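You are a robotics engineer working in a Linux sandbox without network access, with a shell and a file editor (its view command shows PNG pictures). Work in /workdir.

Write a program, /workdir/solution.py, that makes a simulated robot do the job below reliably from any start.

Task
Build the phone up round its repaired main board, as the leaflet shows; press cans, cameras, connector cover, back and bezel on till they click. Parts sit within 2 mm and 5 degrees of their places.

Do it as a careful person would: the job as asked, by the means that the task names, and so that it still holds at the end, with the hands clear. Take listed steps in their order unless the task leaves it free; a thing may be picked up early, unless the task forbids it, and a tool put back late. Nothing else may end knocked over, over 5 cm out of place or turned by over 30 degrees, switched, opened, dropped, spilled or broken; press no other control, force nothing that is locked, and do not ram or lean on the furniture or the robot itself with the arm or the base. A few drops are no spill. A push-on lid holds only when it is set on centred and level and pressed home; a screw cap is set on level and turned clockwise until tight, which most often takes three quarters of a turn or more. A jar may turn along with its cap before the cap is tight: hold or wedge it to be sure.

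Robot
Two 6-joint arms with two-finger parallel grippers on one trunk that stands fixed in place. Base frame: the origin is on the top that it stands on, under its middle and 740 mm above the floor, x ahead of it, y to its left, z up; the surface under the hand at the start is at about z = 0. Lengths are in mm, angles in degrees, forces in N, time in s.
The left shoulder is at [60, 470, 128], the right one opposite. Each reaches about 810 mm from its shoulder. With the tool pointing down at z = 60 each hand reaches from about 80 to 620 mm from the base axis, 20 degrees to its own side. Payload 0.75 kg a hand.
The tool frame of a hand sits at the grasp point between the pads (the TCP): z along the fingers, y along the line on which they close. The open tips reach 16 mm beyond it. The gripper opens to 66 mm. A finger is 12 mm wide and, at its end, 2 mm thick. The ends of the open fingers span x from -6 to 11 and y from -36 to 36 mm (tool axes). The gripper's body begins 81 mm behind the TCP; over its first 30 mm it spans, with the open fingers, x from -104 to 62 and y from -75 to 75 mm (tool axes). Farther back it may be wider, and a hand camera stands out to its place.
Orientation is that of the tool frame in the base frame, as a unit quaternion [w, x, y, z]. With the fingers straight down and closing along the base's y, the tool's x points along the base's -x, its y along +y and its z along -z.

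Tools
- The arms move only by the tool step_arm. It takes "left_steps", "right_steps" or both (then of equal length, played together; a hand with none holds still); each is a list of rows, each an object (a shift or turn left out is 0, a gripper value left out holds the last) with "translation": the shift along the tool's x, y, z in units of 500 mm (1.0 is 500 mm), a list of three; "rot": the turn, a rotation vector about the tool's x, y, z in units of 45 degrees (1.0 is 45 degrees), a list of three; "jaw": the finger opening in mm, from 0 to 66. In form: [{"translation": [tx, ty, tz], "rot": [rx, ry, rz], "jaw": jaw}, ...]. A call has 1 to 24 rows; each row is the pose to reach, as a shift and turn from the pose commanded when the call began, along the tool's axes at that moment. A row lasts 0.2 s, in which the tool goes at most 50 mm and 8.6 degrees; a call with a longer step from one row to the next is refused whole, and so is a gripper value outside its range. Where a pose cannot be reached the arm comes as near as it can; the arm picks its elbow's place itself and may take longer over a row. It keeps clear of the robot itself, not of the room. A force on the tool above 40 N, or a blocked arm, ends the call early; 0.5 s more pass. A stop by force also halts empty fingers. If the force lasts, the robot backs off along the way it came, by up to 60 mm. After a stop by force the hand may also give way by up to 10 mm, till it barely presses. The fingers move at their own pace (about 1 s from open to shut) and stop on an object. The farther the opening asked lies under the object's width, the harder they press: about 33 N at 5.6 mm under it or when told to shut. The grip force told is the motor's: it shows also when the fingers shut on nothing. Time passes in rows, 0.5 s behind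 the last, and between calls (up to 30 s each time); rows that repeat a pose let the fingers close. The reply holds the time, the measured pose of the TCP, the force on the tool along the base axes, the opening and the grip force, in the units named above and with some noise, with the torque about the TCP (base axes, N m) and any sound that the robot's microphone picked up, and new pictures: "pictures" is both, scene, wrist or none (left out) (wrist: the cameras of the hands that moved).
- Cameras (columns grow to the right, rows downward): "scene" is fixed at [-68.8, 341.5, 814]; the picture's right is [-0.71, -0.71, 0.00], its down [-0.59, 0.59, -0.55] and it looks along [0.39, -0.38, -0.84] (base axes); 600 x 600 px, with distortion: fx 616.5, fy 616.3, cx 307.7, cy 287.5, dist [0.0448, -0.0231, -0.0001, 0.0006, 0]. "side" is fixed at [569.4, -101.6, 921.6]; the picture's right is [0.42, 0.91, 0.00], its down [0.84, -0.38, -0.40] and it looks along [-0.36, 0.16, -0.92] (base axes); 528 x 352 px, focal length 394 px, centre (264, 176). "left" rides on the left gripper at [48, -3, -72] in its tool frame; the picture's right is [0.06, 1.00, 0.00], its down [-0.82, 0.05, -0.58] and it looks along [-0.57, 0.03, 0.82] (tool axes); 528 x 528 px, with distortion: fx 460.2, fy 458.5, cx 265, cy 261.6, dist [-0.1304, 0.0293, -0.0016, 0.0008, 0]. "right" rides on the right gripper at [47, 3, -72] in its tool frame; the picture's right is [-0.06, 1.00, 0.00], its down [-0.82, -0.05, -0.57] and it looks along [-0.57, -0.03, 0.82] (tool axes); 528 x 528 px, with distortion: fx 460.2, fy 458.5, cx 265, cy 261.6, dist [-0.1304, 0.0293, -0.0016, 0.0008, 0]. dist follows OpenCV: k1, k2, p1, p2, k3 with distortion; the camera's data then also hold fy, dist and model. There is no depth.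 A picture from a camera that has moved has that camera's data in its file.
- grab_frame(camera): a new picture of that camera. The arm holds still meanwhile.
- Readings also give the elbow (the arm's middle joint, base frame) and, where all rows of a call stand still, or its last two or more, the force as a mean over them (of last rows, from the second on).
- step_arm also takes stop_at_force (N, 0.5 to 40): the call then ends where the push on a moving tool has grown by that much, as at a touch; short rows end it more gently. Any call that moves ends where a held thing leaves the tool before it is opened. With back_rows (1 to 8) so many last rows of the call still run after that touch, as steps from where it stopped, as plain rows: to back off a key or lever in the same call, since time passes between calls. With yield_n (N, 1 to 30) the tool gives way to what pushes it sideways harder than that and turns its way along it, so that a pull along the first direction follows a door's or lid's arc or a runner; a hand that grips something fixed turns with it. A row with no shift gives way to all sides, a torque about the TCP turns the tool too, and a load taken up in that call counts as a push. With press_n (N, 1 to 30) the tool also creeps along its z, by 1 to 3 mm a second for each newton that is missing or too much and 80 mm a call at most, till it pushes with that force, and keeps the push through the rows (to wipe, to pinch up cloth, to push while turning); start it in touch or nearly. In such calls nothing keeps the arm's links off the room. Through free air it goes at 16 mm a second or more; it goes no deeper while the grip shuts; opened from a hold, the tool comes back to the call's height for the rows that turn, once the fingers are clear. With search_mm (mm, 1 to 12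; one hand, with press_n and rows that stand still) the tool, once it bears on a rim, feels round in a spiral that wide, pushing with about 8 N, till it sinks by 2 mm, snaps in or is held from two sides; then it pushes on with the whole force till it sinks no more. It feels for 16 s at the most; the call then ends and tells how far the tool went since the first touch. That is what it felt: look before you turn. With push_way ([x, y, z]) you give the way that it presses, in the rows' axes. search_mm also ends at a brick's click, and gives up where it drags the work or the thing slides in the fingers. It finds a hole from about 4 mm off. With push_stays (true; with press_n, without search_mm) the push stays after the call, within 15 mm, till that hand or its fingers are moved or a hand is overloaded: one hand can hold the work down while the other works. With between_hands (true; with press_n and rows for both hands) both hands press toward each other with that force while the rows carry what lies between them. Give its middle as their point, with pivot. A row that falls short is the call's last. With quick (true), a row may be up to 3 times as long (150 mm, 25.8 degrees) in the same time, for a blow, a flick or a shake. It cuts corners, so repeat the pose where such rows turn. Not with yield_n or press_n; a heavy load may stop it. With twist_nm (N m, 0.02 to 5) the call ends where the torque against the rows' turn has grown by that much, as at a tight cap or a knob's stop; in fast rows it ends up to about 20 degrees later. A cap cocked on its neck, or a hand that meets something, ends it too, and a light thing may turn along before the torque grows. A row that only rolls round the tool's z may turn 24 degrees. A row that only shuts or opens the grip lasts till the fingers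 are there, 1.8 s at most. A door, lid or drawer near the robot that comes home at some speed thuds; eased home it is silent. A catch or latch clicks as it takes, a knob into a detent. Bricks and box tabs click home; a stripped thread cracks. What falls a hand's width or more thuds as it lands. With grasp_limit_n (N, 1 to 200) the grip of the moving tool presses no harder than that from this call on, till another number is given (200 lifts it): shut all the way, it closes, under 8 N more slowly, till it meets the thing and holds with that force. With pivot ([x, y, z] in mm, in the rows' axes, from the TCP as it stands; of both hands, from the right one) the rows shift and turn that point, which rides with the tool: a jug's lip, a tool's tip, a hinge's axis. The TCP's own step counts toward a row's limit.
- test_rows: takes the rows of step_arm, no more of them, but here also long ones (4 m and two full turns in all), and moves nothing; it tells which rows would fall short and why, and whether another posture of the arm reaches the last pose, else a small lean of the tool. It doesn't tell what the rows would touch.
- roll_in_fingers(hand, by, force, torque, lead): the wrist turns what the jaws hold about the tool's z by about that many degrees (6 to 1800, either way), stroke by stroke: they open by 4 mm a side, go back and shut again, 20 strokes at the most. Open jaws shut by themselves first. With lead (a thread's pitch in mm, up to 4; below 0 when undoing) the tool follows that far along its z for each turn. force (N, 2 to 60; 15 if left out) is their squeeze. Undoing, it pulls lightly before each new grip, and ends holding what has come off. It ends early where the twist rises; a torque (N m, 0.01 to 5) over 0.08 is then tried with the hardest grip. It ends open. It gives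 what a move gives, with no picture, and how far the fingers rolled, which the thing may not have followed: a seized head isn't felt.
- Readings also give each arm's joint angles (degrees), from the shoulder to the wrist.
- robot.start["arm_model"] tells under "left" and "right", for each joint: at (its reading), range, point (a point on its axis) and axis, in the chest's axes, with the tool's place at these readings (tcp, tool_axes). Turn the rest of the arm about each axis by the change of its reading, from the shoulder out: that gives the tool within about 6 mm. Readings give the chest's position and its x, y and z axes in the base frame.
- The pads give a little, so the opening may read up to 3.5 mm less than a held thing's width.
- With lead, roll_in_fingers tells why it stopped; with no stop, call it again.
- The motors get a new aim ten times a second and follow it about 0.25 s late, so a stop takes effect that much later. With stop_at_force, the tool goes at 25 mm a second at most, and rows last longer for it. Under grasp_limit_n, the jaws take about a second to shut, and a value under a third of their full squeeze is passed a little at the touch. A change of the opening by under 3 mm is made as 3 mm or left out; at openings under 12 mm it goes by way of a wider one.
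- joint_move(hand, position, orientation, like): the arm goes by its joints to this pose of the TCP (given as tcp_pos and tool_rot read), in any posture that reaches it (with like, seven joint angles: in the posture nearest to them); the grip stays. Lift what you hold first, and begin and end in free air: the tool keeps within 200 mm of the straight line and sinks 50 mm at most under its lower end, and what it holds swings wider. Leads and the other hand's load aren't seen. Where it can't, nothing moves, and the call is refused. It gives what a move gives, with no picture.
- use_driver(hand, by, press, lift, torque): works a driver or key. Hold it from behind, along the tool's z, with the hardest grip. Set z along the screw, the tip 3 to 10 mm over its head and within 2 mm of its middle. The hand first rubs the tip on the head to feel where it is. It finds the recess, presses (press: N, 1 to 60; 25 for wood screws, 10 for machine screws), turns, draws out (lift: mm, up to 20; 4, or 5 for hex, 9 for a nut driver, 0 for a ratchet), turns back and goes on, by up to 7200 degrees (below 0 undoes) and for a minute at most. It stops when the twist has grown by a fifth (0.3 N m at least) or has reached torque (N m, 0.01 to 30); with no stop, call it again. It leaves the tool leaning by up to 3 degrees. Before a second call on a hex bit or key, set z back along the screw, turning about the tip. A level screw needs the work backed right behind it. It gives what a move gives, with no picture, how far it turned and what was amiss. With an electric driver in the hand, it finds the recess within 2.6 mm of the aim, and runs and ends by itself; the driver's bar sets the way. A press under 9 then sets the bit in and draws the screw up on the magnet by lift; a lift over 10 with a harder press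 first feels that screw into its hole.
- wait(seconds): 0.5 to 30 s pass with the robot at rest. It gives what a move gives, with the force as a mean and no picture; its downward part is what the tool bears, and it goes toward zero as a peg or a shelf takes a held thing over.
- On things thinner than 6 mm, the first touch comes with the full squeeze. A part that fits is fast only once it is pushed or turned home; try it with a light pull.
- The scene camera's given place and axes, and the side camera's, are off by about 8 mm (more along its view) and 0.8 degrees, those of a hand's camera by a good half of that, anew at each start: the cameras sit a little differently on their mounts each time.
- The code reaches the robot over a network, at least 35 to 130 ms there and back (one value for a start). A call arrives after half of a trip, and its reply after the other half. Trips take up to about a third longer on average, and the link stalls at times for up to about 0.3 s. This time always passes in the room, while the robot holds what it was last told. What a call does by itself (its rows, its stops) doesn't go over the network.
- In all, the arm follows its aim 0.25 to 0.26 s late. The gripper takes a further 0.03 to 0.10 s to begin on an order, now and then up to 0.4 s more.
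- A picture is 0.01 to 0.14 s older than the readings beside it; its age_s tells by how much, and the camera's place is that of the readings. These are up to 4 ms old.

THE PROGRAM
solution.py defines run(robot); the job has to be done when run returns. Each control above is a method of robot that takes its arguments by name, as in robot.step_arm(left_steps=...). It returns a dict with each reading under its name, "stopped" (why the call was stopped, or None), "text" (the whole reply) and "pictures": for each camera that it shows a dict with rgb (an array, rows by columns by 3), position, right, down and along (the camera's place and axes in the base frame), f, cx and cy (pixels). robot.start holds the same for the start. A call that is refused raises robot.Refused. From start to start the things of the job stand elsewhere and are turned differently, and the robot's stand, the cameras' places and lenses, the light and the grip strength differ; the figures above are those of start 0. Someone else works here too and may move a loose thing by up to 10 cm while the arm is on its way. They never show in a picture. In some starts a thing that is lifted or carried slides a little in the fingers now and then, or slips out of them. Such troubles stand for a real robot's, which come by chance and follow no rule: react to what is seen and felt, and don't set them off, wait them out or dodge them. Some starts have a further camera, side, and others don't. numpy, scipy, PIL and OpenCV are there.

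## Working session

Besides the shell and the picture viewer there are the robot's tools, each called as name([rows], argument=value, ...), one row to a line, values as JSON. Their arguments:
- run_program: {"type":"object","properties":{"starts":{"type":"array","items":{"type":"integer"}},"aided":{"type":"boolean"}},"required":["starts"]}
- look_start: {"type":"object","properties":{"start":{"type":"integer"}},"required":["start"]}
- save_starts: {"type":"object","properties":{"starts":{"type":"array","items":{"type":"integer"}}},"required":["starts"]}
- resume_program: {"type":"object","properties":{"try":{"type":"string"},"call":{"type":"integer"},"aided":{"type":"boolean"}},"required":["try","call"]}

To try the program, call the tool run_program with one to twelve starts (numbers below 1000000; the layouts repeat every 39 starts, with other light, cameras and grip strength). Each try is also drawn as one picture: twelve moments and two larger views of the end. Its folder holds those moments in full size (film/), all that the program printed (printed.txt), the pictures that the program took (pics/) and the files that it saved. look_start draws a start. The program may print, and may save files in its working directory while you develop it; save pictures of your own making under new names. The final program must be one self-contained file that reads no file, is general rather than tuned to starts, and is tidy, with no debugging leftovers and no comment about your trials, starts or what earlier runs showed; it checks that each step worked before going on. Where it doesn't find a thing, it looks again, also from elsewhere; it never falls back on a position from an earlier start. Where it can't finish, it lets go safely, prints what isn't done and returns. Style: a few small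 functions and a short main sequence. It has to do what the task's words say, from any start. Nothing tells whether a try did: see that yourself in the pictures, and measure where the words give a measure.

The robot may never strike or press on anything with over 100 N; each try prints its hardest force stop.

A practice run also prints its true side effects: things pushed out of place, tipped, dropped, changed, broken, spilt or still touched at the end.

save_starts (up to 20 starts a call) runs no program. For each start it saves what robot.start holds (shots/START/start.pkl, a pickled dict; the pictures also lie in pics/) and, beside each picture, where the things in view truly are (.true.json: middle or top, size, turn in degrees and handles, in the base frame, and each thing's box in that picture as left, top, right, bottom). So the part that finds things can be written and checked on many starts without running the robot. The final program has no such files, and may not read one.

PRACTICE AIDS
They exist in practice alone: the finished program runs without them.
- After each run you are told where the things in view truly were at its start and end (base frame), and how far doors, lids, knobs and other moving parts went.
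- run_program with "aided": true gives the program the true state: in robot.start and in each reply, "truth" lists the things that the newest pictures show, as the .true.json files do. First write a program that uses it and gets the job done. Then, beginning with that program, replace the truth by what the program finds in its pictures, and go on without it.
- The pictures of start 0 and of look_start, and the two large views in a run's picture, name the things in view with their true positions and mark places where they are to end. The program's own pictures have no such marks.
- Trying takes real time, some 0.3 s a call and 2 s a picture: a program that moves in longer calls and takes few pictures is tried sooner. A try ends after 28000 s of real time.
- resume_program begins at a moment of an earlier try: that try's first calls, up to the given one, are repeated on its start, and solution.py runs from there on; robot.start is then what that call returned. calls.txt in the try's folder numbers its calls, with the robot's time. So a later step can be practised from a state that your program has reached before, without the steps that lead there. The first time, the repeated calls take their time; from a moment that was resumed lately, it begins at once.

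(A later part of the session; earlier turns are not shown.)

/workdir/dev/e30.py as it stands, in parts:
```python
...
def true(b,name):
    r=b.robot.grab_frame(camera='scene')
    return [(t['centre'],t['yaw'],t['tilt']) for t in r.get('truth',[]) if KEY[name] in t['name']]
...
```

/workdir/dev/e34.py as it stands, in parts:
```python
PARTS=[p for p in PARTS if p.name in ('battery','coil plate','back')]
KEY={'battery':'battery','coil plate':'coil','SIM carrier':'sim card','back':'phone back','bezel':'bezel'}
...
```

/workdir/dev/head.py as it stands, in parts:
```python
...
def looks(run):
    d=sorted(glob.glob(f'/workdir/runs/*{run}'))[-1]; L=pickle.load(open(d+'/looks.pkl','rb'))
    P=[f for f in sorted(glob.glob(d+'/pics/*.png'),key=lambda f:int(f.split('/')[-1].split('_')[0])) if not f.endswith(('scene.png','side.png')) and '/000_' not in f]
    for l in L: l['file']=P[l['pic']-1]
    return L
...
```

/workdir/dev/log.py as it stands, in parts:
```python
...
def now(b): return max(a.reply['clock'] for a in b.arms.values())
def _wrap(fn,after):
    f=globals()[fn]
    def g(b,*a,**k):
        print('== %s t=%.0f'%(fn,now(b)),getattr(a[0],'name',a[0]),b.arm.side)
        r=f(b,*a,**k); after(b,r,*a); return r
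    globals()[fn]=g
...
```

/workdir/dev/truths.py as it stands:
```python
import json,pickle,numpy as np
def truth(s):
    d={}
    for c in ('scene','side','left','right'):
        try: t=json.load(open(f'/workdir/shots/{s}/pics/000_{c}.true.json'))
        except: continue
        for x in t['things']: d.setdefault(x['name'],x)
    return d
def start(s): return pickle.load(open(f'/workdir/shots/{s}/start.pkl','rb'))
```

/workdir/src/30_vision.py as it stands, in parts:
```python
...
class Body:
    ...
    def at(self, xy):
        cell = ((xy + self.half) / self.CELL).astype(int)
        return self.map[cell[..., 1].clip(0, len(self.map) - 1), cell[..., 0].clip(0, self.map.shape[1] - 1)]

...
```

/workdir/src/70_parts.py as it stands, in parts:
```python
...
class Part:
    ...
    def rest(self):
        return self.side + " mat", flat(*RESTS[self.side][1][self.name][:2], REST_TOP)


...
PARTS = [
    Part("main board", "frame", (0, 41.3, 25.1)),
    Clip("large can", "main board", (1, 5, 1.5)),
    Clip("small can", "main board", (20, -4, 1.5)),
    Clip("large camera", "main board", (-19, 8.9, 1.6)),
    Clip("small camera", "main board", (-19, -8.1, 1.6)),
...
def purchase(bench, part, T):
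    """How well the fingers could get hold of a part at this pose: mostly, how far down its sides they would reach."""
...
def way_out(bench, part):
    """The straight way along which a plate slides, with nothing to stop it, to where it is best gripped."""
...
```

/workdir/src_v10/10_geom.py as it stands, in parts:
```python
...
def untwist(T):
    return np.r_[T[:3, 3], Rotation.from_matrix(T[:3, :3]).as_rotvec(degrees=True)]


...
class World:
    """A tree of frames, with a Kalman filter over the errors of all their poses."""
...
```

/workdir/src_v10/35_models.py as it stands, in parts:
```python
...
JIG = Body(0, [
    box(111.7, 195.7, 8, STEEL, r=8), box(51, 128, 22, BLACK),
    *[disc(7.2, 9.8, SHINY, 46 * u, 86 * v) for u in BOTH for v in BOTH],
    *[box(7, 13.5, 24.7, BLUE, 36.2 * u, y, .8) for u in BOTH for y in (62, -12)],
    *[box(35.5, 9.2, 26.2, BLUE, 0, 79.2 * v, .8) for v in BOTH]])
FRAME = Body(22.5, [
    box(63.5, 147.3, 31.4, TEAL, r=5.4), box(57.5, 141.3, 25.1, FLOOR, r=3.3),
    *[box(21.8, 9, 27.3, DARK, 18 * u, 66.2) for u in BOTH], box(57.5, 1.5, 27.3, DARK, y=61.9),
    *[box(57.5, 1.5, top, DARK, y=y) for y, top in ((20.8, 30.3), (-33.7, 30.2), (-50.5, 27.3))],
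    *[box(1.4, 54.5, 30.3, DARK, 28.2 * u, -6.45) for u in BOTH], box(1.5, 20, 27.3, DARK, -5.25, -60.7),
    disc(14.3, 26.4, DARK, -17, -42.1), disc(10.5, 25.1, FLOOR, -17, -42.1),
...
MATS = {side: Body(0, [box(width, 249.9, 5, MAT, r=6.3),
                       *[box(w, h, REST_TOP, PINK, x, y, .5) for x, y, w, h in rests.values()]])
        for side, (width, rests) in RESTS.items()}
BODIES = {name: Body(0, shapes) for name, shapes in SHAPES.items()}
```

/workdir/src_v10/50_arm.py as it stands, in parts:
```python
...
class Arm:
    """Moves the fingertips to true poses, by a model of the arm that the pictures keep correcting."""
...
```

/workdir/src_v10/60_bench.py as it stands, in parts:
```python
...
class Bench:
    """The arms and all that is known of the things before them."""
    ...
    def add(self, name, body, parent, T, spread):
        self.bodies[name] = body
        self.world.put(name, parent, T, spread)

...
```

```bash
cd /workdir && cat src/35_models.py dev/log.py dev/e30.py dev/e26.py mk.sh
```

```text
# ---------------------------------------------------------------- the kit (mm; y runs to the phone's top)

TABLE, MAT, PINK, WHITE = (90, 115, 95), (200, 195, 180), (185, 112, 122), (232, 230, 222)
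STEEL, SHINY, TIN, FLOOR = (140, 140, 142), (185, 183, 178), (140, 140, 135), (92, 96, 100)
DARK, BLACK, GREY, LENS = (42, 42, 42), (22, 22, 22), (80, 80, 82), (30, 35, 65)
BLUE, NAVY, TEAL, CYAN = (45, 60, 175), (35, 58, 90), (40, 80, 88), (50, 138, 143)
GOLD, ORANGE, RED, GREEN = (190, 140, 40), (205, 125, 40), (200, 45, 50), (85, 130, 95)
METALS = STEEL, SHINY, TIN, GOLD
GLEAMS = 1, 1.35, 1.8  # how much brighter metal may look, where it mirrors the light
BOTH = (-1, 1)


def box(w, h, top, colour, x=0, y=0, r=0):
    return x, y, w, h, r, top, colour


def disc(d, top, colour, x=0, y=0):
    return x, y, d, d, d / 2, top, colour


JIG = Body(0, [
    box(111.7, 195.7, 8, STEEL, r=8), box(51, 128, 22, BLACK),
    *[disc(7.2, 9.8, SHINY, 46 * u, 86 * v) for u in BOTH for v in BOTH],
    *[box(7, 13.5, 24.7, BLUE, 36.2 * u, y, .8) for u in BOTH for y in (62, -12)],
    *[box(35.5, 9.2, 26.2, BLUE, 0, 79.2 * v, .8) for v in BOTH]])
FRAME = Body(22.5, [
    box(63.5, 147.3, 31.4, TEAL, r=5.4), box(57.5, 141.3, 25.1, FLOOR, r=3.3),
    *[box(21.8, 9, 27.3, DARK, 18 * u, 66.2) for u in BOTH], box(57.5, 1.5, 27.3, DARK, y=61.9),
    *[box(57.5, 1.5, top, DARK, y=y) for y, top in ((20.8, 30.3), (-33.7, 30.2), (-50.5, 27.3))],
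    *[box(1.4, 54.5, 30.3, DARK, 28.2 * u, -6.45) for u in BOTH], box(1.5, 20, 27.3, DARK, -5.25, -60.7),
    disc(14.3, 26.4, DARK, -17, -42.1), disc(10.5, 25.1, FLOOR, -17, -42.1),
    box(22.6, 15.3, 27.7, SHINY, 16.3, -42.2)])
SHAPES = {
    "main board": [
        box(56.7, 38, 1.5, NAVY, r=2), box(7.1, 11.2, 4.7, GREY, 21.5, 12.5, .5),
        box(15, 15, 1.9, SHINY, -19, 8.9), box(13.2, 13.2, 1.6, NAVY, -19, 8.9),
        box(12.5, 12.5, 1.9, SHINY, -19, -8.1), box(10.7, 10.7, 1.6, NAVY, -19, -8.1),
        box(6.4, 2.2, 1.8, GOLD, -19, 8.9), box(5.1, 2.2, 1.8, GOLD, -19, -8.1),
        box(17.9, 20, 2.1, SHINY, 1, 5), box(15.6, 17.6, 2, DARK, 1, 5),
        box(9.9, 11.9, 2.1, SHINY, 20, -4), box(7.6, 9.6, 2, DARK, 20, -4),
        box(17.8, 4.9, 2.1, GOLD, 1, -13.5), box(15.6, 2.6, 2, DARK, 1, -13.5)],
    "large can": [box(19.9, 22, 2.4, TIN), *[disc(1, 2.4, DARK, 5 * u, 6 * v) for u in BOTH for v in BOTH]],
    "small can": [box(11.8, 14, 2.4, TIN), disc(1, 2.4, DARK)],
    "large camera": [box(12.4, 12.4, 3.6, DARK), box(12.2, 12.2, 3.8, TIN), disc(9.4, 4.1, DARK)],
    "small camera": [box(10, 10, 3.3, DARK), box(9.8, 9.8, 3.5, GOLD), disc(7.5, 3.9, DARK)],
    "connector cover": [box(20, 6.9, 2.2, ORANGE)],
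    "coin motor": [disc(9.7, 3.5, TIN), disc(7.1, 3.6, RED)],
    "earpiece": [box(12.7, 6.8, 3.8, SHINY), box(9.5, 3.5, 3.9, DARK)],
    "charging board": [box(32.4, 18.6, .9, GREEN, r=2.2), box(8.5, 6.8, 3.5, SHINY, -11, -5.2, 1),
                       box(11.1, 4, 1.2, DARK, 7, 4.1)],
    "loudspeaker": [box(21.9, 18.5, 4.7, DARK, r=2.8), box(15.1, 11.2, 4.9, TIN), box(11, 7, 5, GREY)],
    "battery": [box(53, 51.5, 4.1, WHITE, r=1.5), box(52.7, 7.7, 4.1, GOLD, y=21.6)],
    "coil plate": [box(53.7, 51.8, .7, DARK, r=1), disc(43.6, .9, ORANGE), disc(19.7, .9, DARK)],
    "SIM carrier": [box(23.2, 13, 1.4, TIN, -1, r=2), box(12.4, 9, 1.5, WHITE, -1), box(7.9, 6.3, 1.5, GOLD, -1.6),
                    box(2.4, 14.9, 2.2, TEAL, 11.3)],
    "back": [box(60.3, 144.4, 1, CYAN, r=5), disc(8.8, 1, DARK, -19, 50.3), disc(7, 1, DARK, -19, 33.3)],
    "bezel": [box(16.8, 32.9, 2.1, BLACK, r=2.6), disc(12.2, 2.4, TIN, y=8.5), disc(9.7, 2.4, LENS, y=8.5),
              disc(9, 2.4, TIN, y=-8.5), disc(6.5, 2.4, LENS, y=-8.5)]}
# Per hand: the width of its mat, and for each part its place on the mat and the size of its rest.
RESTS = {
    "left": (169.9, {
        "main board": (-35, -85, 41, 18), "earpiece": (48, 35, 7.8, 15.8), "coin motor": (45, -85, 15.9, 6.8),
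        "loudspeaker": (-40, 90, 27.9, 9.9), "charging board": (30, 90, 39.9, 9.9),
        "large can": (-45, -20, 27.9, 10.8), "small can": (0, -20, 19.8, 7.9),
        "connector cover": (48, -20, 8.8, 15.8), "large camera": (-45, 35, 17.8, 7.8),
        "small camera": (0, 35, 15.8, 6.8)}),
    "right": (189.9, {
        "back": (45, -30, 30, 100), "battery": (-50, -80, 31, 31), "coil plate": (-50, 0, 31, 31),
        "SIM carrier": (-62, 85, 14.8, 21.8), "bezel": (10, 90, 8.9, 39.8)})}
REST_TOP = 13
MATS = {side: Body(0, [box(width, 249.9, 5, MAT, r=6.3),
                       *[box(w, h, REST_TOP, PINK, x, y, .5) for x, y, w, h in rests.values()]])
        for side, (width, rests) in RESTS.items()}
BODIES = {name: Body(0, shapes) for name, shapes in SHAPES.items()}


import pickle, time, os, copy
np.set_printoptions(precision=2,suppress=True,linewidth=200)
LOG=[]; SHOTS=[0]
def dump(): pickle.dump(LOG, open('log.pkl','wb')); pickle.dump(LOOKS, open('looks.pkl','wb'))
def _draw(view,edges,fit,tag):
    if not hasattr(view,'canvas'):
        view.canvas=cv2.resize(np.clip(255*(view.rgb.clip(0)/255.)**0.65,0,255).astype(np.uint8),None,fx=2,fy=2,interpolation=cv2.INTER_CUBIC); SHOTS[0]+=1; view.no=SHOTS[0]
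    if len(edges.points)>1:
        uv,n,_=edges.project(fit.pose); d,w=edges.offsets(uv,n,2.5)
        for p,dd,ww in zip(uv,d,w):
            q=tuple(np.round((p+.5)*2-.5).astype(int)); col=(0,255,0) if ww>.1 and abs(dd)<.6 else (255,255,0) if ww>.1 and abs(dd)<1.2 else (255,0,0)
            cv2.rectangle(view.canvas,q,(q[0]+1,q[1]+1),col,-1)
    cv2.imwrite('v%03d.jpg'%view.no,view.canvas[::-1,::-1,::-1],[1,88])
_efit=Edges.fit; TAG=['fingers']; LOOKS=[]; PICS=[0]
def _report(f,t):
    _draw(f.edges.view,f.edges,f,TAG[0])
    print('  v%03d %-16s n%4d share %.2f'%(f.edges.view.no,TAG[0],len(f.edges.points),f.share),f.move,'sd',np.sqrt(np.diag(f.doubt))[[0,1,2,5]],'%.1fs'%t,'g%d'%f.k)
KK=[0]
def _fit(self,T,doubt):
    f=_efit(self,T,doubt); f.edges=self; f.doubt=doubt; f.k=KK[0]; KK[0]+=1
    if TAG[0]=='fingers': _report(f,0)
    return f
Edges.fit=_fit
_bfit=Bench.fit
def _bf(self,name,*a):
    view,arm=self.view,self.arm; TAG[0]=name; KK[0]=0; t=time.process_time(); f=_bfit(self,name,*a); _report(f,time.process_time()-t); TAG[0]='fingers'
    LOOKS.append(dict(no=view.no,pic=view.pic,side=arm.side,name=name,scene={o:self.world.at(o,arm.camera) for o in self.bodies},doubt=f.doubt,pose=f.pose,share=f.share,clear=cv2.imencode('.png',view.clear)[1],camera=self.world.at(arm.camera),tips=self.world.at(arm.tips,arm.camera),opening=arm.opening))
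    return f
Bench.fit=_bf
_pic=Arm.picture
def _pc(self):
    v=_pic(self); PICS[0]+=1; v.pic=PICS[0]; return v
Arm.picture=_pc
def snap(b,arm,tag=''):
    v=arm.see(); _draw(v,Edges(v,np.eye(4),np.zeros((0,3)),np.zeros((0,3)),None),None,tag); print('  v%03d snap'%v.no,tag)
    LOOKS.append(dict(no=v.no,pic=v.pic,name=tag,scene={o:b.world.at(o,arm.camera) for o in b.bodies},camera=b.world.at(arm.camera)))
_settle=Arm.settle
def _st(self,goal,*a,**k):
    t=self.reply['clock']; m0=gap(self.world.at(self.tips),goal); r=_settle(self,goal,*a,**k)
    print('  settle','%.0fs'%(self.reply['clock']-t),m0,'->',gap(self.world.at(self.tips),goal)); return r
Arm.settle=_st
_take=Arm.take; CALLS=[0]
def _tk(self,reply):
    _take(self,reply)
    known=('clock','left','right','chest','stops so far','stopped')
    extra=[l for l in reply.get('text','').split('\n') if not l.startswith(known)]
    if extra or reply.get('stopped'): print('  !! t=%.1f'%reply['clock'],(reply.get('stopped') or '')[:90],extra)
_arr=Arm.arrive
def _ar(self,aim,reply):
    try: _arr(self,aim,reply)
    finally: LOG.append(dict(t=reply['clock'],side=self.side,q=self.q,aim=aim,tips=self.world.at(self.tips),F=reply[self.side+'_force'],M=reply[self.side+'_moment'],o=self.opening,gf=reply[self.side+'_gripper_force']))
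Arm.arrive=_ar
Arm.take=_tk
def keep(b,tag):
    r=b.robot; b.robot=None
    for a in b.arms.values(): a.robot=None
    pickle.dump((b.world.__dict__,{s:{k:v for k,v in a.__dict__.items() if k!='world'} for s,a in b.arms.items()}),open(f'state_{tag}.pkl','wb'))
    b.robot=r
    for a in b.arms.values(): a.robot=r
    print('== kept',tag,'at t=',max(a.reply['clock'] for a in b.arms.values()))
def quiet(run):
    import io,contextlib,traceback
    def go(robot):
        buf=open('full.txt','w')
        with contextlib.redirect_stdout(buf):
            try: run(robot)
            except Exception: traceback.print_exc(file=buf)
        buf.close(); dump()
        print(''.join(l for l in open('full.txt') if not l.startswith(('  v','  settle','==','  ok','  !!'))))
    return go

def now(b): return max(a.reply['clock'] for a in b.arms.values())
def _wrap(fn,after):
    f=globals()[fn]
    def g(b,*a,**k):
        print('== %s t=%.0f'%(fn,now(b)),getattr(a[0],'name',a[0]),b.arm.side)
        r=f(b,*a,**k); after(b,r,*a); return r
    globals()[fn]=g
def _a_pick(b,r,part,grip): print('  ok held',part.name,b.arm.opening,untwist(b.world.at(b.arm.tips,part.name))[:3],'tilt %.0f'%(180-tilt_of(b.world.at(b.arm.tips))))
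def _a_pinch(b,r,part,grip):
    if not r: print('regrip',part.name,b.arm.opening,gap(grip,b.world.at(b.arm.tips,part.name))[:3])
def _a_place(b,r,part,host,seat): print('  ok' if seated(b.world,part) or 'MIS' in globals() else 'BAD','placed',part.name,'on',host,untwist(inv(seat)@b.world.at(part.name,host)))
def _a_press(b,r,part): print('  ok' if part.name in b.fast else 'BAD','pressed',part.name,b.arm.side,PUSH,offset(b.world,part))
def _a_push(b,r,part): print('  ok' if part.name in b.fast else 'BAD','pushed',offset(b.world,part))
def _a_choose(b,r,part):
    if abs(r[1][2,3]+5*-abs(r[1][2,0])-part.body.tops[1]+part.depth)>.3 or r[0].side!=part.side: print('grip',part.name,r[0].side,r[1][:3,3],'yaw %.0f lean %.0f'%(yaw_of(r[1]),180-tilt_of(r[1])),r[2][0])
def _a_square(b,r,part): print('  ok','squared',part.name,b.arm.side,offset(b.world,part))
def _a_drag(b,r,part): print('  ok' if seated(b.world,part) else 'BAD','dragged',part.name,b.arm.side,offset(b.world,part))
def _a_confirm(b,r,part,T): name=part.name; print('confirm',name,r,T[:3,3].round(),'->',b.world.at(name)[:3,3].round(1),'tilt %.0f t=%.0f'%(tilt_of(b.world.at(name)),now(b)))
for _n,_f in dict(pick=_a_pick,pinch=_a_pinch,place=_a_place,press=_a_press,push_in=_a_push,choose_grip=_a_choose,confirm=_a_confirm,drag=_a_drag,square=_a_square,spin=_a_square,slide_in=lambda *a:0,recover=lambda *a:0).items(): _wrap(_n,_f)
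_push=Arm.push; PUSH=[0,0,0]
def _ps(self,q,force):
    at=self.reached(q); _push(self,q,force); print('  v push',force,gap(at,self.world.at(self.tips))[:3],self.reply[self.side+'_force'])
    if norm(force): PUSH[:]=int(norm(force)),int(q[2]),int(round(180-tilt_of(at)))
Arm.push=_ps
_fs=Bench.follow
def _fs2(self,name,fit):
    r=_fs(self,name,fit)
    if r is not fit: print('  ok slid' if self.world.parent[name]==self.arm.tips else '  ok nudged',name,r.move,'%.2f->%.2f'%(fit.share,r.share))
    return r
Bench.follow=_fs2
PARTS=[p for p in PARTS if p.name in ('battery','coil plate','SIM carrier','back','bezel')]
DROPS={'battery':1,'coil plate':3,'SIM carrier':1,'back':2,'bezel':1}
KEY={'battery':'battery','coil plate':'coil','SIM carrier':'sim card','back':'phone back','bezel':'bezel','main board':'repaired','large can':'large shield','small can':'small shield','large camera':'large camera','small camera':'small camera','connector cover':'connector cover','coin motor':'coin','earpiece':'earpiece','charging board':'charging board','loudspeaker':'loudspeaker'}
RNG=[None]
def true(b,name):
    r=b.robot.grab_frame(camera='scene')
    return [(t['centre'],t['yaw'],t['tilt']) for t in r.get('truth',[]) if KEY[name] in t['name']]
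def drop(b,part):
    if DROPS.get(part.name,0)<=0: return
    DROPS[part.name]-=1; arm=b.arm; w=b.world; g=RNG[0]
    here=w.at(arm.tips); there=w.at(part.host)@pose(part.seat)@w.at(arm.tips,part.name)
    f=g.uniform(.1,.95); mid=shifted(here,gap(here,there)*f); mid[2,3]=CRUISE+g.uniform(0,6)
    tilted=mid@twist(np.r_[0,0,0,g.uniform(-12,12),g.uniform(-8,8),0])
    if arm.angles(tilted) is not None: mid=tilted
    arm.go(above(here,max(CRUISE-here[2,3],0)),mid,pace=20)
    arm.grip(arm.opening+5); arm.grip(0,6)
    print('DROP',part.name,'%.2f t=%.0f'%(f,now(b)),true(b,part.name))
    raise Trouble('dropped')
_place,_slide=place,slide_in
def place(b,part,host,seat):
    drop(b,part); _place(b,part,host,seat)
def slide_in(b,part):
    drop(b,part); _slide(b,part)
_install=install
def install(b,part):
    try: _install(b,part); print('DONE',part.name,'t=%.0f'%now(b))
    except (Hopeless,Trouble) as e:
        print('FAILED',part.name,e,true(b,part.name))
        if part.name in ('battery','back','main board'): raise
        b.world.put(part.name,None,flat(900,900),np.zeros(6))
_inst2=install
def install(b,part):
    left=DROPS.get(part.name,0); _inst2(b,part)
_run=run
def run(robot):
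    RNG[0]=np.random.default_rng(int(abs(sum(robot.start['left_tcp_pos']))*10)+int(robot.start['pictures']['scene']['rgb'].sum()))
    _run(robot)
run=quiet(run)
run=quiet(run)
#!/bin/bash
cd /workdir; cat src/[0-8]*.py dev/log.py dev/$1.py > solution.py; python3 -m py_compile solution.py && echo built
```

```bash
cd /workdir && cat dev/head.py; cat src/30_vision.py | sed -n 1,110p; ls dev; tail -40 runs/060_start129/printed.txt
```

```text
import cv2, json, pickle, glob, time, sys
import numpy as np
np.set_printoptions(precision=2,suppress=True,linewidth=200)
sys.path.insert(0,'/workdir/dev')
from truths import truth,start
for _f in sorted(glob.glob('/workdir/src/[0-8]*.py')): exec(compile(open(_f).read(),_f,'exec'))
def load(f):
    j=json.load(open(f[:-4]+'.json')); j['rgb']=cv2.imread(f)[:,:,::-1].copy(); return j
def save(ims,cols=None,f='/workdir/dev/m.png'):
    cols=cols or len(ims); H=max(i.shape[0] for i in ims);W=max(i.shape[1] for i in ims); rows=(len(ims)+cols-1)//cols
    M=np.zeros((rows*H,cols*W,3),np.uint8)
    for k,i in enumerate(ims): M[k//cols*H:k//cols*H+i.shape[0],k%cols*W:k%cols*W+i.shape[1]]=i
    cv2.imwrite(f,M[:,:,::-1])
def looks(run):
    d=sorted(glob.glob(f'/workdir/runs/*{run}'))[-1]; L=pickle.load(open(d+'/looks.pkl','rb'))
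    P=[f for f in sorted(glob.glob(d+'/pics/*.png'),key=lambda f:int(f.split('/')[-1].split('_')[0])) if not f.endswith(('scene.png','side.png')) and '/000_' not in f]
    for l in L: l['file']=P[l['pic']-1]
    return L
def viewof(l):
    v=View(load(l['file']))
    if 'clear' in l: v.clear=cv2.imdecode(l['clear'],0)
    return v
def rectify(l,name,origin,u,v,ur,vr,px,gamma=.6):
    """plane in thing's frame; returns image with ticks each mm"""
    V=View(load(l['file'])); U,W=np.meshgrid(np.arange(*ur,1/px),np.arange(*vr,1/px))
    P=np.array(origin)+U[...,None]*np.array(u)+W[...,None]*np.array(v)
    im=cv2.remap(load(l['file'])['rgb'],V.pixels(carry(l['scene'][name],P)).astype(np.float32),None,cv2.INTER_CUBIC)
    im=(255*(im/im.max())**gamma).astype(np.uint8)
    for a in range(int(np.ceil(ur[0])),int(ur[1])+1): x=int((a-ur[0])*px); cv2.line(im,(x,0),(x,9 if a%5==0 else 4),(255,0,0),1)
    for a in range(int(np.ceil(vr[0])),int(vr[1])+1): y=int((a-vr[0])*px); cv2.line(im,(0,y),(9 if a%5==0 else 4,y),(255,0,0),1)
    return im


# ---------------------------------------------------------------- seeing

EDGE_NOISE = 1.2  # pixels
PLAN_CELL = 3


def outline(x, y, w, h, r, spacing):
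    """Points round a rounded rectangle, and the outward normals there."""
    points, normals = [], []
    for k, (u, v) in enumerate([(1, 1), (-1, 1), (-1, -1), (1, -1)]):
        corner = np.array([u * (w / 2 - r), v * (h / 2 - r)])
        n = int(np.ceil(r * 1.57 / spacing))
        a = np.pi / 2 * (k + (np.arange(n) + .5) / max(n, 1))
        arc = np.c_[np.cos(a), np.sin(a)]
        out = np.array([(0, 1), (-1, 0), (0, -1), (1, 0)][k])
        length = (h if k % 2 else w) - 2 * r
        n = int(round(length / spacing))
        along = np.outer((np.arange(n) + .5) / max(n, 1) * length, (-out[1], out[0]))
        points += [corner + r * arc, corner + r * out + along]
        normals += [arc, np.tile(out, (n, 1))]
    return np.vstack(points) + (x, y), np.vstack(normals)


class Body:
    """A rigid thing as a height map of rounded rectangles, each painted over the ones before."""
    CELL = .1

    def __init__(self, bottom, shapes):
        self.bottom, self.shapes = bottom, shapes
        self.tops = np.array([-np.inf] + [s[5] for s in shapes])
        self.colours = np.array([(0, 0, 0)] + [s[6] for s in shapes], float)
        self.metal = np.array([False] + [s[6] in METALS for s in shapes])
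        self.flank = np.array([1] + [np.nan if s[6] == TIN else .8 for s in shapes])  # tin sides mirror the ground
        self.half = np.max([np.abs(s[:2]) + np.array(s[2:4]) / 2 for s in shapes], 0) + 1
        self.map = np.zeros((2 * self.half / self.CELL).astype(int)[::-1], np.uint8)
        for k, shape in enumerate(shapes, 1):
            rim = (outline(*shape[:5], self.CELL)[0] + self.half) / self.CELL
            cv2.fillConvexPoly(self.map, rim.astype(np.int32), k)
        self.crown = self.tops[self.at(lattice((5, 5), 2.5)[..., :2])].max()  # what a fingertip on its middle meets
        foot = lattice(((2 * self.half - 3) / 1.3 + 1).astype(int), 1.3).reshape(-1, 3)
        self.foot = foot[self.at(foot[:, :2]) > 0]  # points all over its underside
        self.levels = np.unique(np.r_[self.tops[1:], np.arange(bottom, self.tops.max(), .3)])[::-1]
        self.points, self.tangents = map(np.vstack, zip(*map(self.edges, range(len(shapes)))))

    def at(self, xy):
        cell = ((xy + self.half) / self.CELL).astype(int)
        return self.map[cell[..., 1].clip(0, len(self.map) - 1), cell[..., 0].clip(0, self.map.shape[1] - 1)]

    def edges(self, k):
        """Points on the upper and lower edges of one shape, with the edges' directions."""
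        shape = self.shapes[k]
        size = max(shape[2:4])
        xy, out = outline(*shape[:5], np.clip(size / 40, min(size / 8, .7), 3))
        inner, outer = self.at(xy - .2 * out), self.at(xy + .2 * out)
        high = np.maximum(self.tops[inner], self.tops[outer])
        low = np.minimum(self.tops[inner], self.tops[outer]).clip(self.bottom)
        own = (inner == k + 1) & (outer <= k)
        step = own & (high - low > .3)
        tangent = np.c_[-out[:, 1], out[:, 0], 0 * high]
        return np.r_[np.c_[xy, high][own], np.c_[xy, low][step]], np.r_[tangent[own], tangent[step]]

    def cast(self, T, rays, gleam):
        """Depth and colour where the camera's rays meet this body, whose pose in the camera is T."""
        eye, rays = inv(T)[:3, 3], rays @ T[:3, :3]
        depth, colour = np.full(len(rays), np.inf), np.zeros((len(rays), 3))
        t = (self.levels - eye[2]) / np.minimum(rays[:, 2:], -1e-3)
        ends = eye[:2] + t[:, [0, -1], None] * rays[:, None, :2]
        near = np.flatnonzero(((ends.min(1) < self.half) & (ends.max(1) > -self.half)).all(1) & (t[:, 0] > 0))
        shape = self.at(eye[:2] + t[near, :, None] * rays[near, None, :2])
        inside = self.tops[shape] >= self.levels
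        hit = np.flatnonzero(inside.any(1))
        level = inside[hit].argmax(1)
        shape = shape[hit, level]
        on_flank = self.tops[shape] > self.levels[level]
        shade = np.where(on_flank, self.flank[shape], np.where(self.metal[shape], gleam, 1))
        depth[near[hit]], colour[near[hit]] = t[near[hit], level], self.colours[shape] * shade[:, None]
        return depth, colour.clip(0, 250)


class View:
    """One picture. A scene is a list of bodies, each with its pose in the camera."""

    def __init__(self, picture):
        self.rgb = cv2.GaussianBlur(picture["rgb"].astype(np.float32), (0, 0), .7)
        self.f = np.array([picture["f"], picture.get("fy", picture["f"])])
        self.centre = np.array([picture["cx"], picture["cy"]])
        self.dist = picture.get("dist", np.zeros(5))
        axes = np.array([picture["right"], picture["down"], picture["along"]]).T
        self.given = pose(picture["position"], Rotation.from_matrix(axes).as_matrix())
        self.clear = np.zeros(self.rgb.shape[:2], np.uint8)
        self.clear[4:-4, 4:-4] = 1

    def pixels(self, points):
        k1, k2, p1, p2, k3 = self.dist
        x, y = np.moveaxis(points[..., :2] / np.maximum(points[..., 2:], 1e-3), -1, 0).clip(-1.2, 1.2)
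        r = x * x + y * y
        radial = 1 + r * (k1 + r * (k2 + r * k3))
        return np.stack([x * radial + 2 * p1 * x * y + p2 * (r + 2 * x * x),
                         y * radial + 2 * p2 * x * y + p1 * (r + 2 * y * y)], -1) * self.f + self.centre

    def sample(self, uv, blur=0):
        image = cv2.GaussianBlur(self.rgb, (0, 0), blur) if blur else self.rgb
        return cv2.remap(image, uv.astype(np.float32), None, cv2.INTER_LINEAR)

    def shows(self, uv):
        return self.clear[uv[..., 1].clip(0, len(self.clear) - 1).astype(int),
                          uv[..., 0].clip(0, self.clear.shape[1] - 1).astype(int)] > 0

Ts.pkl
a.png
an.py
ba.py
ba_finger.py
ba_frame.py
ba_mats.py
cam.py
cands0.pkl
cands1.pkl
cb1.py
cb2.py
cb3.py
cb4.py
data.py
e1.py
e10.py
e11.py
e12.py
e13.py
e14.py
e15.py
e16.py
e17.py
e18.py
e19.py
e2.py
e20.py
e21.py
e22.py
e23.py
e24.py
e25.py
e26.py
e27.py
e28.py
e29.py
e3.py
e30.py
e31.py
e32.py
e33.py
e34.py
e35.py
e36.py
e37.py
e38.py
e39.py
e4.py
e5.py
e6.py
e7.py
e8.py
e9.py
err0
err1
errs.pkl
errs.py
fg1.py
find1.py
find2.py
find2.txt
find3.py
find4.py
find5.py
fing2.py
finger.pkl
fit1.py
fit2.py
fit3.py
frame.pkl
frame_poses.pkl
frame_poses2.pkl
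frame_poses3.pkl
head.py
kin.py
lg.py
lib0.py
log.py
m.png
m1.png
m2.png
m3.png
m71.png
m_0.png
m_052_start88.png
m_054_start83.png
m_054_start86.png
m_1.png
m_2.png
m_3.png
m_4.png
m_5.png
mat_poses.pkl
mats.pkl
mats2.pkl
mk28.py
mont.py
pr1.py
press1.py
press2.py
show.py
sight0.pkl
sight1.pkl
sim1.py
slack.py
st1.py
st2.py
st3.py
st4.py
st5.py
st6.py
st7.py
st8.py
t.py
t1.py
t2.py
t77.py
t78.pkl
t78.py
truths.py
van.py
vision_old.py
confirm back True [ 253. -195.   10.] -> [ 251.9 -194.8   10.5] tilt 10 t=1496
grip back right [ -0.   -28.88   0.49] yaw -90 lean 0 frame
back: stopped in row 4 (right hand): the held thing left the tool
confirm back True [ 252. -194.   10.] -> [ 251.5 -194.3   10.6] tilt 11 t=1550
grip back right [0.   0.   0.83] yaw -90 lean 4 frame
regrip back 0.0 [ 1.54 -0.49  0.93]
back: stopped in row 4 (right hand): the held thing left the tool
confirm back True [ 251. -192.   10.] -> [ 251.5 -192.4   10.1] tilt 10 t=1616
back: the back cannot be gripped where it lies
confirm back True [ 251. -192.   10.] -> [ 251.4 -192.5   10.1] tilt 10 t=1639
back: the back cannot be gripped where it lies
confirm back True [ 251. -193.   10.] -> [ 251.4 -192.4   10.2] tilt 10 t=1662
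back: the back cannot be gripped where it lies
confirm back True [ 251. -192.   10.] -> [ 251.4 -192.4   10.2] tilt 10 t=1684
back: the back cannot be gripped where it lies
confirm back True [ 251. -192.   10.] -> [ 251.3 -192.4   10.4] tilt 10 t=1707
grip back right [ -0.   -54.15   0.47] yaw -90 lean 0 frame
regrip back 0.0 [ 1.55 -1.03  0.65]
back: stopped in row 1 (right hand): the held thing left the tool
confirm back True [ 252. -191.   10.] -> [ 251.4 -190.1   10.1] tilt 10 t=1768
grip back right [ 0.   28.88  1.49] yaw -90 lean 12 frame
back: stopped in row 1 (right hand): the held thing left the tool
confirm back True [ 252. -190.   10.] -> [ 251.8 -189.2    9.8] tilt 9 t=1817
grip back right [ 0.   28.88  1.25] yaw -90 lean 12 frame
back: stopped in row 4 (right hand): the held thing left the tool
confirm back True [ 251. -190.   10.] -> [ 250.7 -190.2   10. ] tilt 9 t=1870
grip back right [0.   0.   0.63] yaw -90 lean 4 frame
regrip back 50.5 [4.11 0.36 0.72]
back: stopped in row 5 (right hand): the held thing left the tool
confirm back True [ 251. -187.   10.] -> [ 250.7 -186.7    9.4] tilt 8 t=1945
grip back right [ 0.   54.15  1.38] yaw -90 lean 16 frame
back: stopped in row 8 (right hand): the held thing left the tool
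confirm back True [ 254. -188.   10.] -> [ 253.7 -187.6    9.8] tilt 9 t=2003
grip back right [ -0.   -28.88   0.17] yaw -90 lean 0 frame
back: stopped in row 4 (right hand): the held thing left the tool
confirm back True [ 253. -187.   10.] -> [ 253.3 -187.4    9.8] tilt 9 t=2058
grip back right [ -0.   -54.15   0.21] yaw -90 lean 0 frame
back: stopped in row 3 (right hand): the held thing left the tool
Not done, as the back would not go in: back, bezel
```

```bash
cd /workdir && cat > dev/wo.py <<'EOF'
exec(open('/workdir/dev/head.py').read())
class FA:
    both=Arm.both; opening=66
def fake(run,upto):
    l=[l for l in looks(run) if l['name']==upto][-1]
    b=Bench.__new__(Bench); b.world=World(); b.bodies={}; b.arm=FA()
    al={'jig':JIG,'frame':FRAME,'left mat':MATS['left'],'right mat':MATS['right'],**BODIES}
    for n,T in l['scene'].items(): b.add(n,al[n],None,l['camera']@T,np.zeros(6))
    return b
P={p.name:p for p in PARTS}
if __name__=='__main__':
    b=fake('060_start129','back')
    for n in 'jig','right mat','back': print(n,untwist(b.world.at(n)))
    t=time.time(); print(purchase(b,P['back'],b.world.at('back')),time.time()-t)
    t=time.time(); print(way_out(b,P['back']),time.time()-t)
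    print('rest',untwist(b.world.at('right mat')@P['back'].rest[1]))
    for n in 'back','coil plate': print(n,'on rest',purchase(b,P[n],b.world.at('right mat')@P[n].rest[1]) if n=='back' else '')
EOF
cd dev && python3 wo.py
```

```text
jig [361.6    0.44   0.12  -0.01  -0.03 -89.65]
right mat [ 272.68 -175.86   -0.19    0.01    0.03  -80.42]
back [ 253.21 -187.84    9.87   -6.22   -7.32  -79.14]
0.7418402928568195 0.009566783905029297
[  5.2  -27.51] 5.643744230270386
rest [ 250.59 -225.23   12.79    0.01    0.03  -80.42]
back on rest 4
coil plate on rest 
```

```bash
cd /workdir && python3 - <<'EOF'
s=open('dev/e30.py').read()
s=s.replace("('battery','coil plate','SIM carrier','back','bezel')]","('battery','coil plate','back')]")
s=s.replace("DROPS={'battery':1,'coil plate':3,'SIM carrier':1,'back':2,'bezel':1}","DROPS={'coil plate':2,'back':3}")
s=s.replace("f=g.uniform(.1,.95)","f=g.uniform(.08,.55)")
s=s.replace("g.uniform(-12,12),g.uniform(-8,8)","g.uniform(-6,6),g.uniform(-4,4)")
s=s.replace("_install=install","""_wo=way_out
def way_out(b,part):
    r=_wo(b,part); print('way_out',part.name,r,'at',untwist(b.world.at(part.name)).round(0),'purchase %.1f'%purchase(b,part,b.world.at(part.name))); return r
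def _a_shove(b,r,part): print('shoved',part.name,b.arm.side,untwist(b.world.at(part.name)).round(0),true(b,part.name),'t=%.0f'%now(b))
_wrap('shove',_a_shove)
_install=install""")
open('dev/e40.py','w').write(s)
EOF
./mk.sh e40
```

```text
built
```

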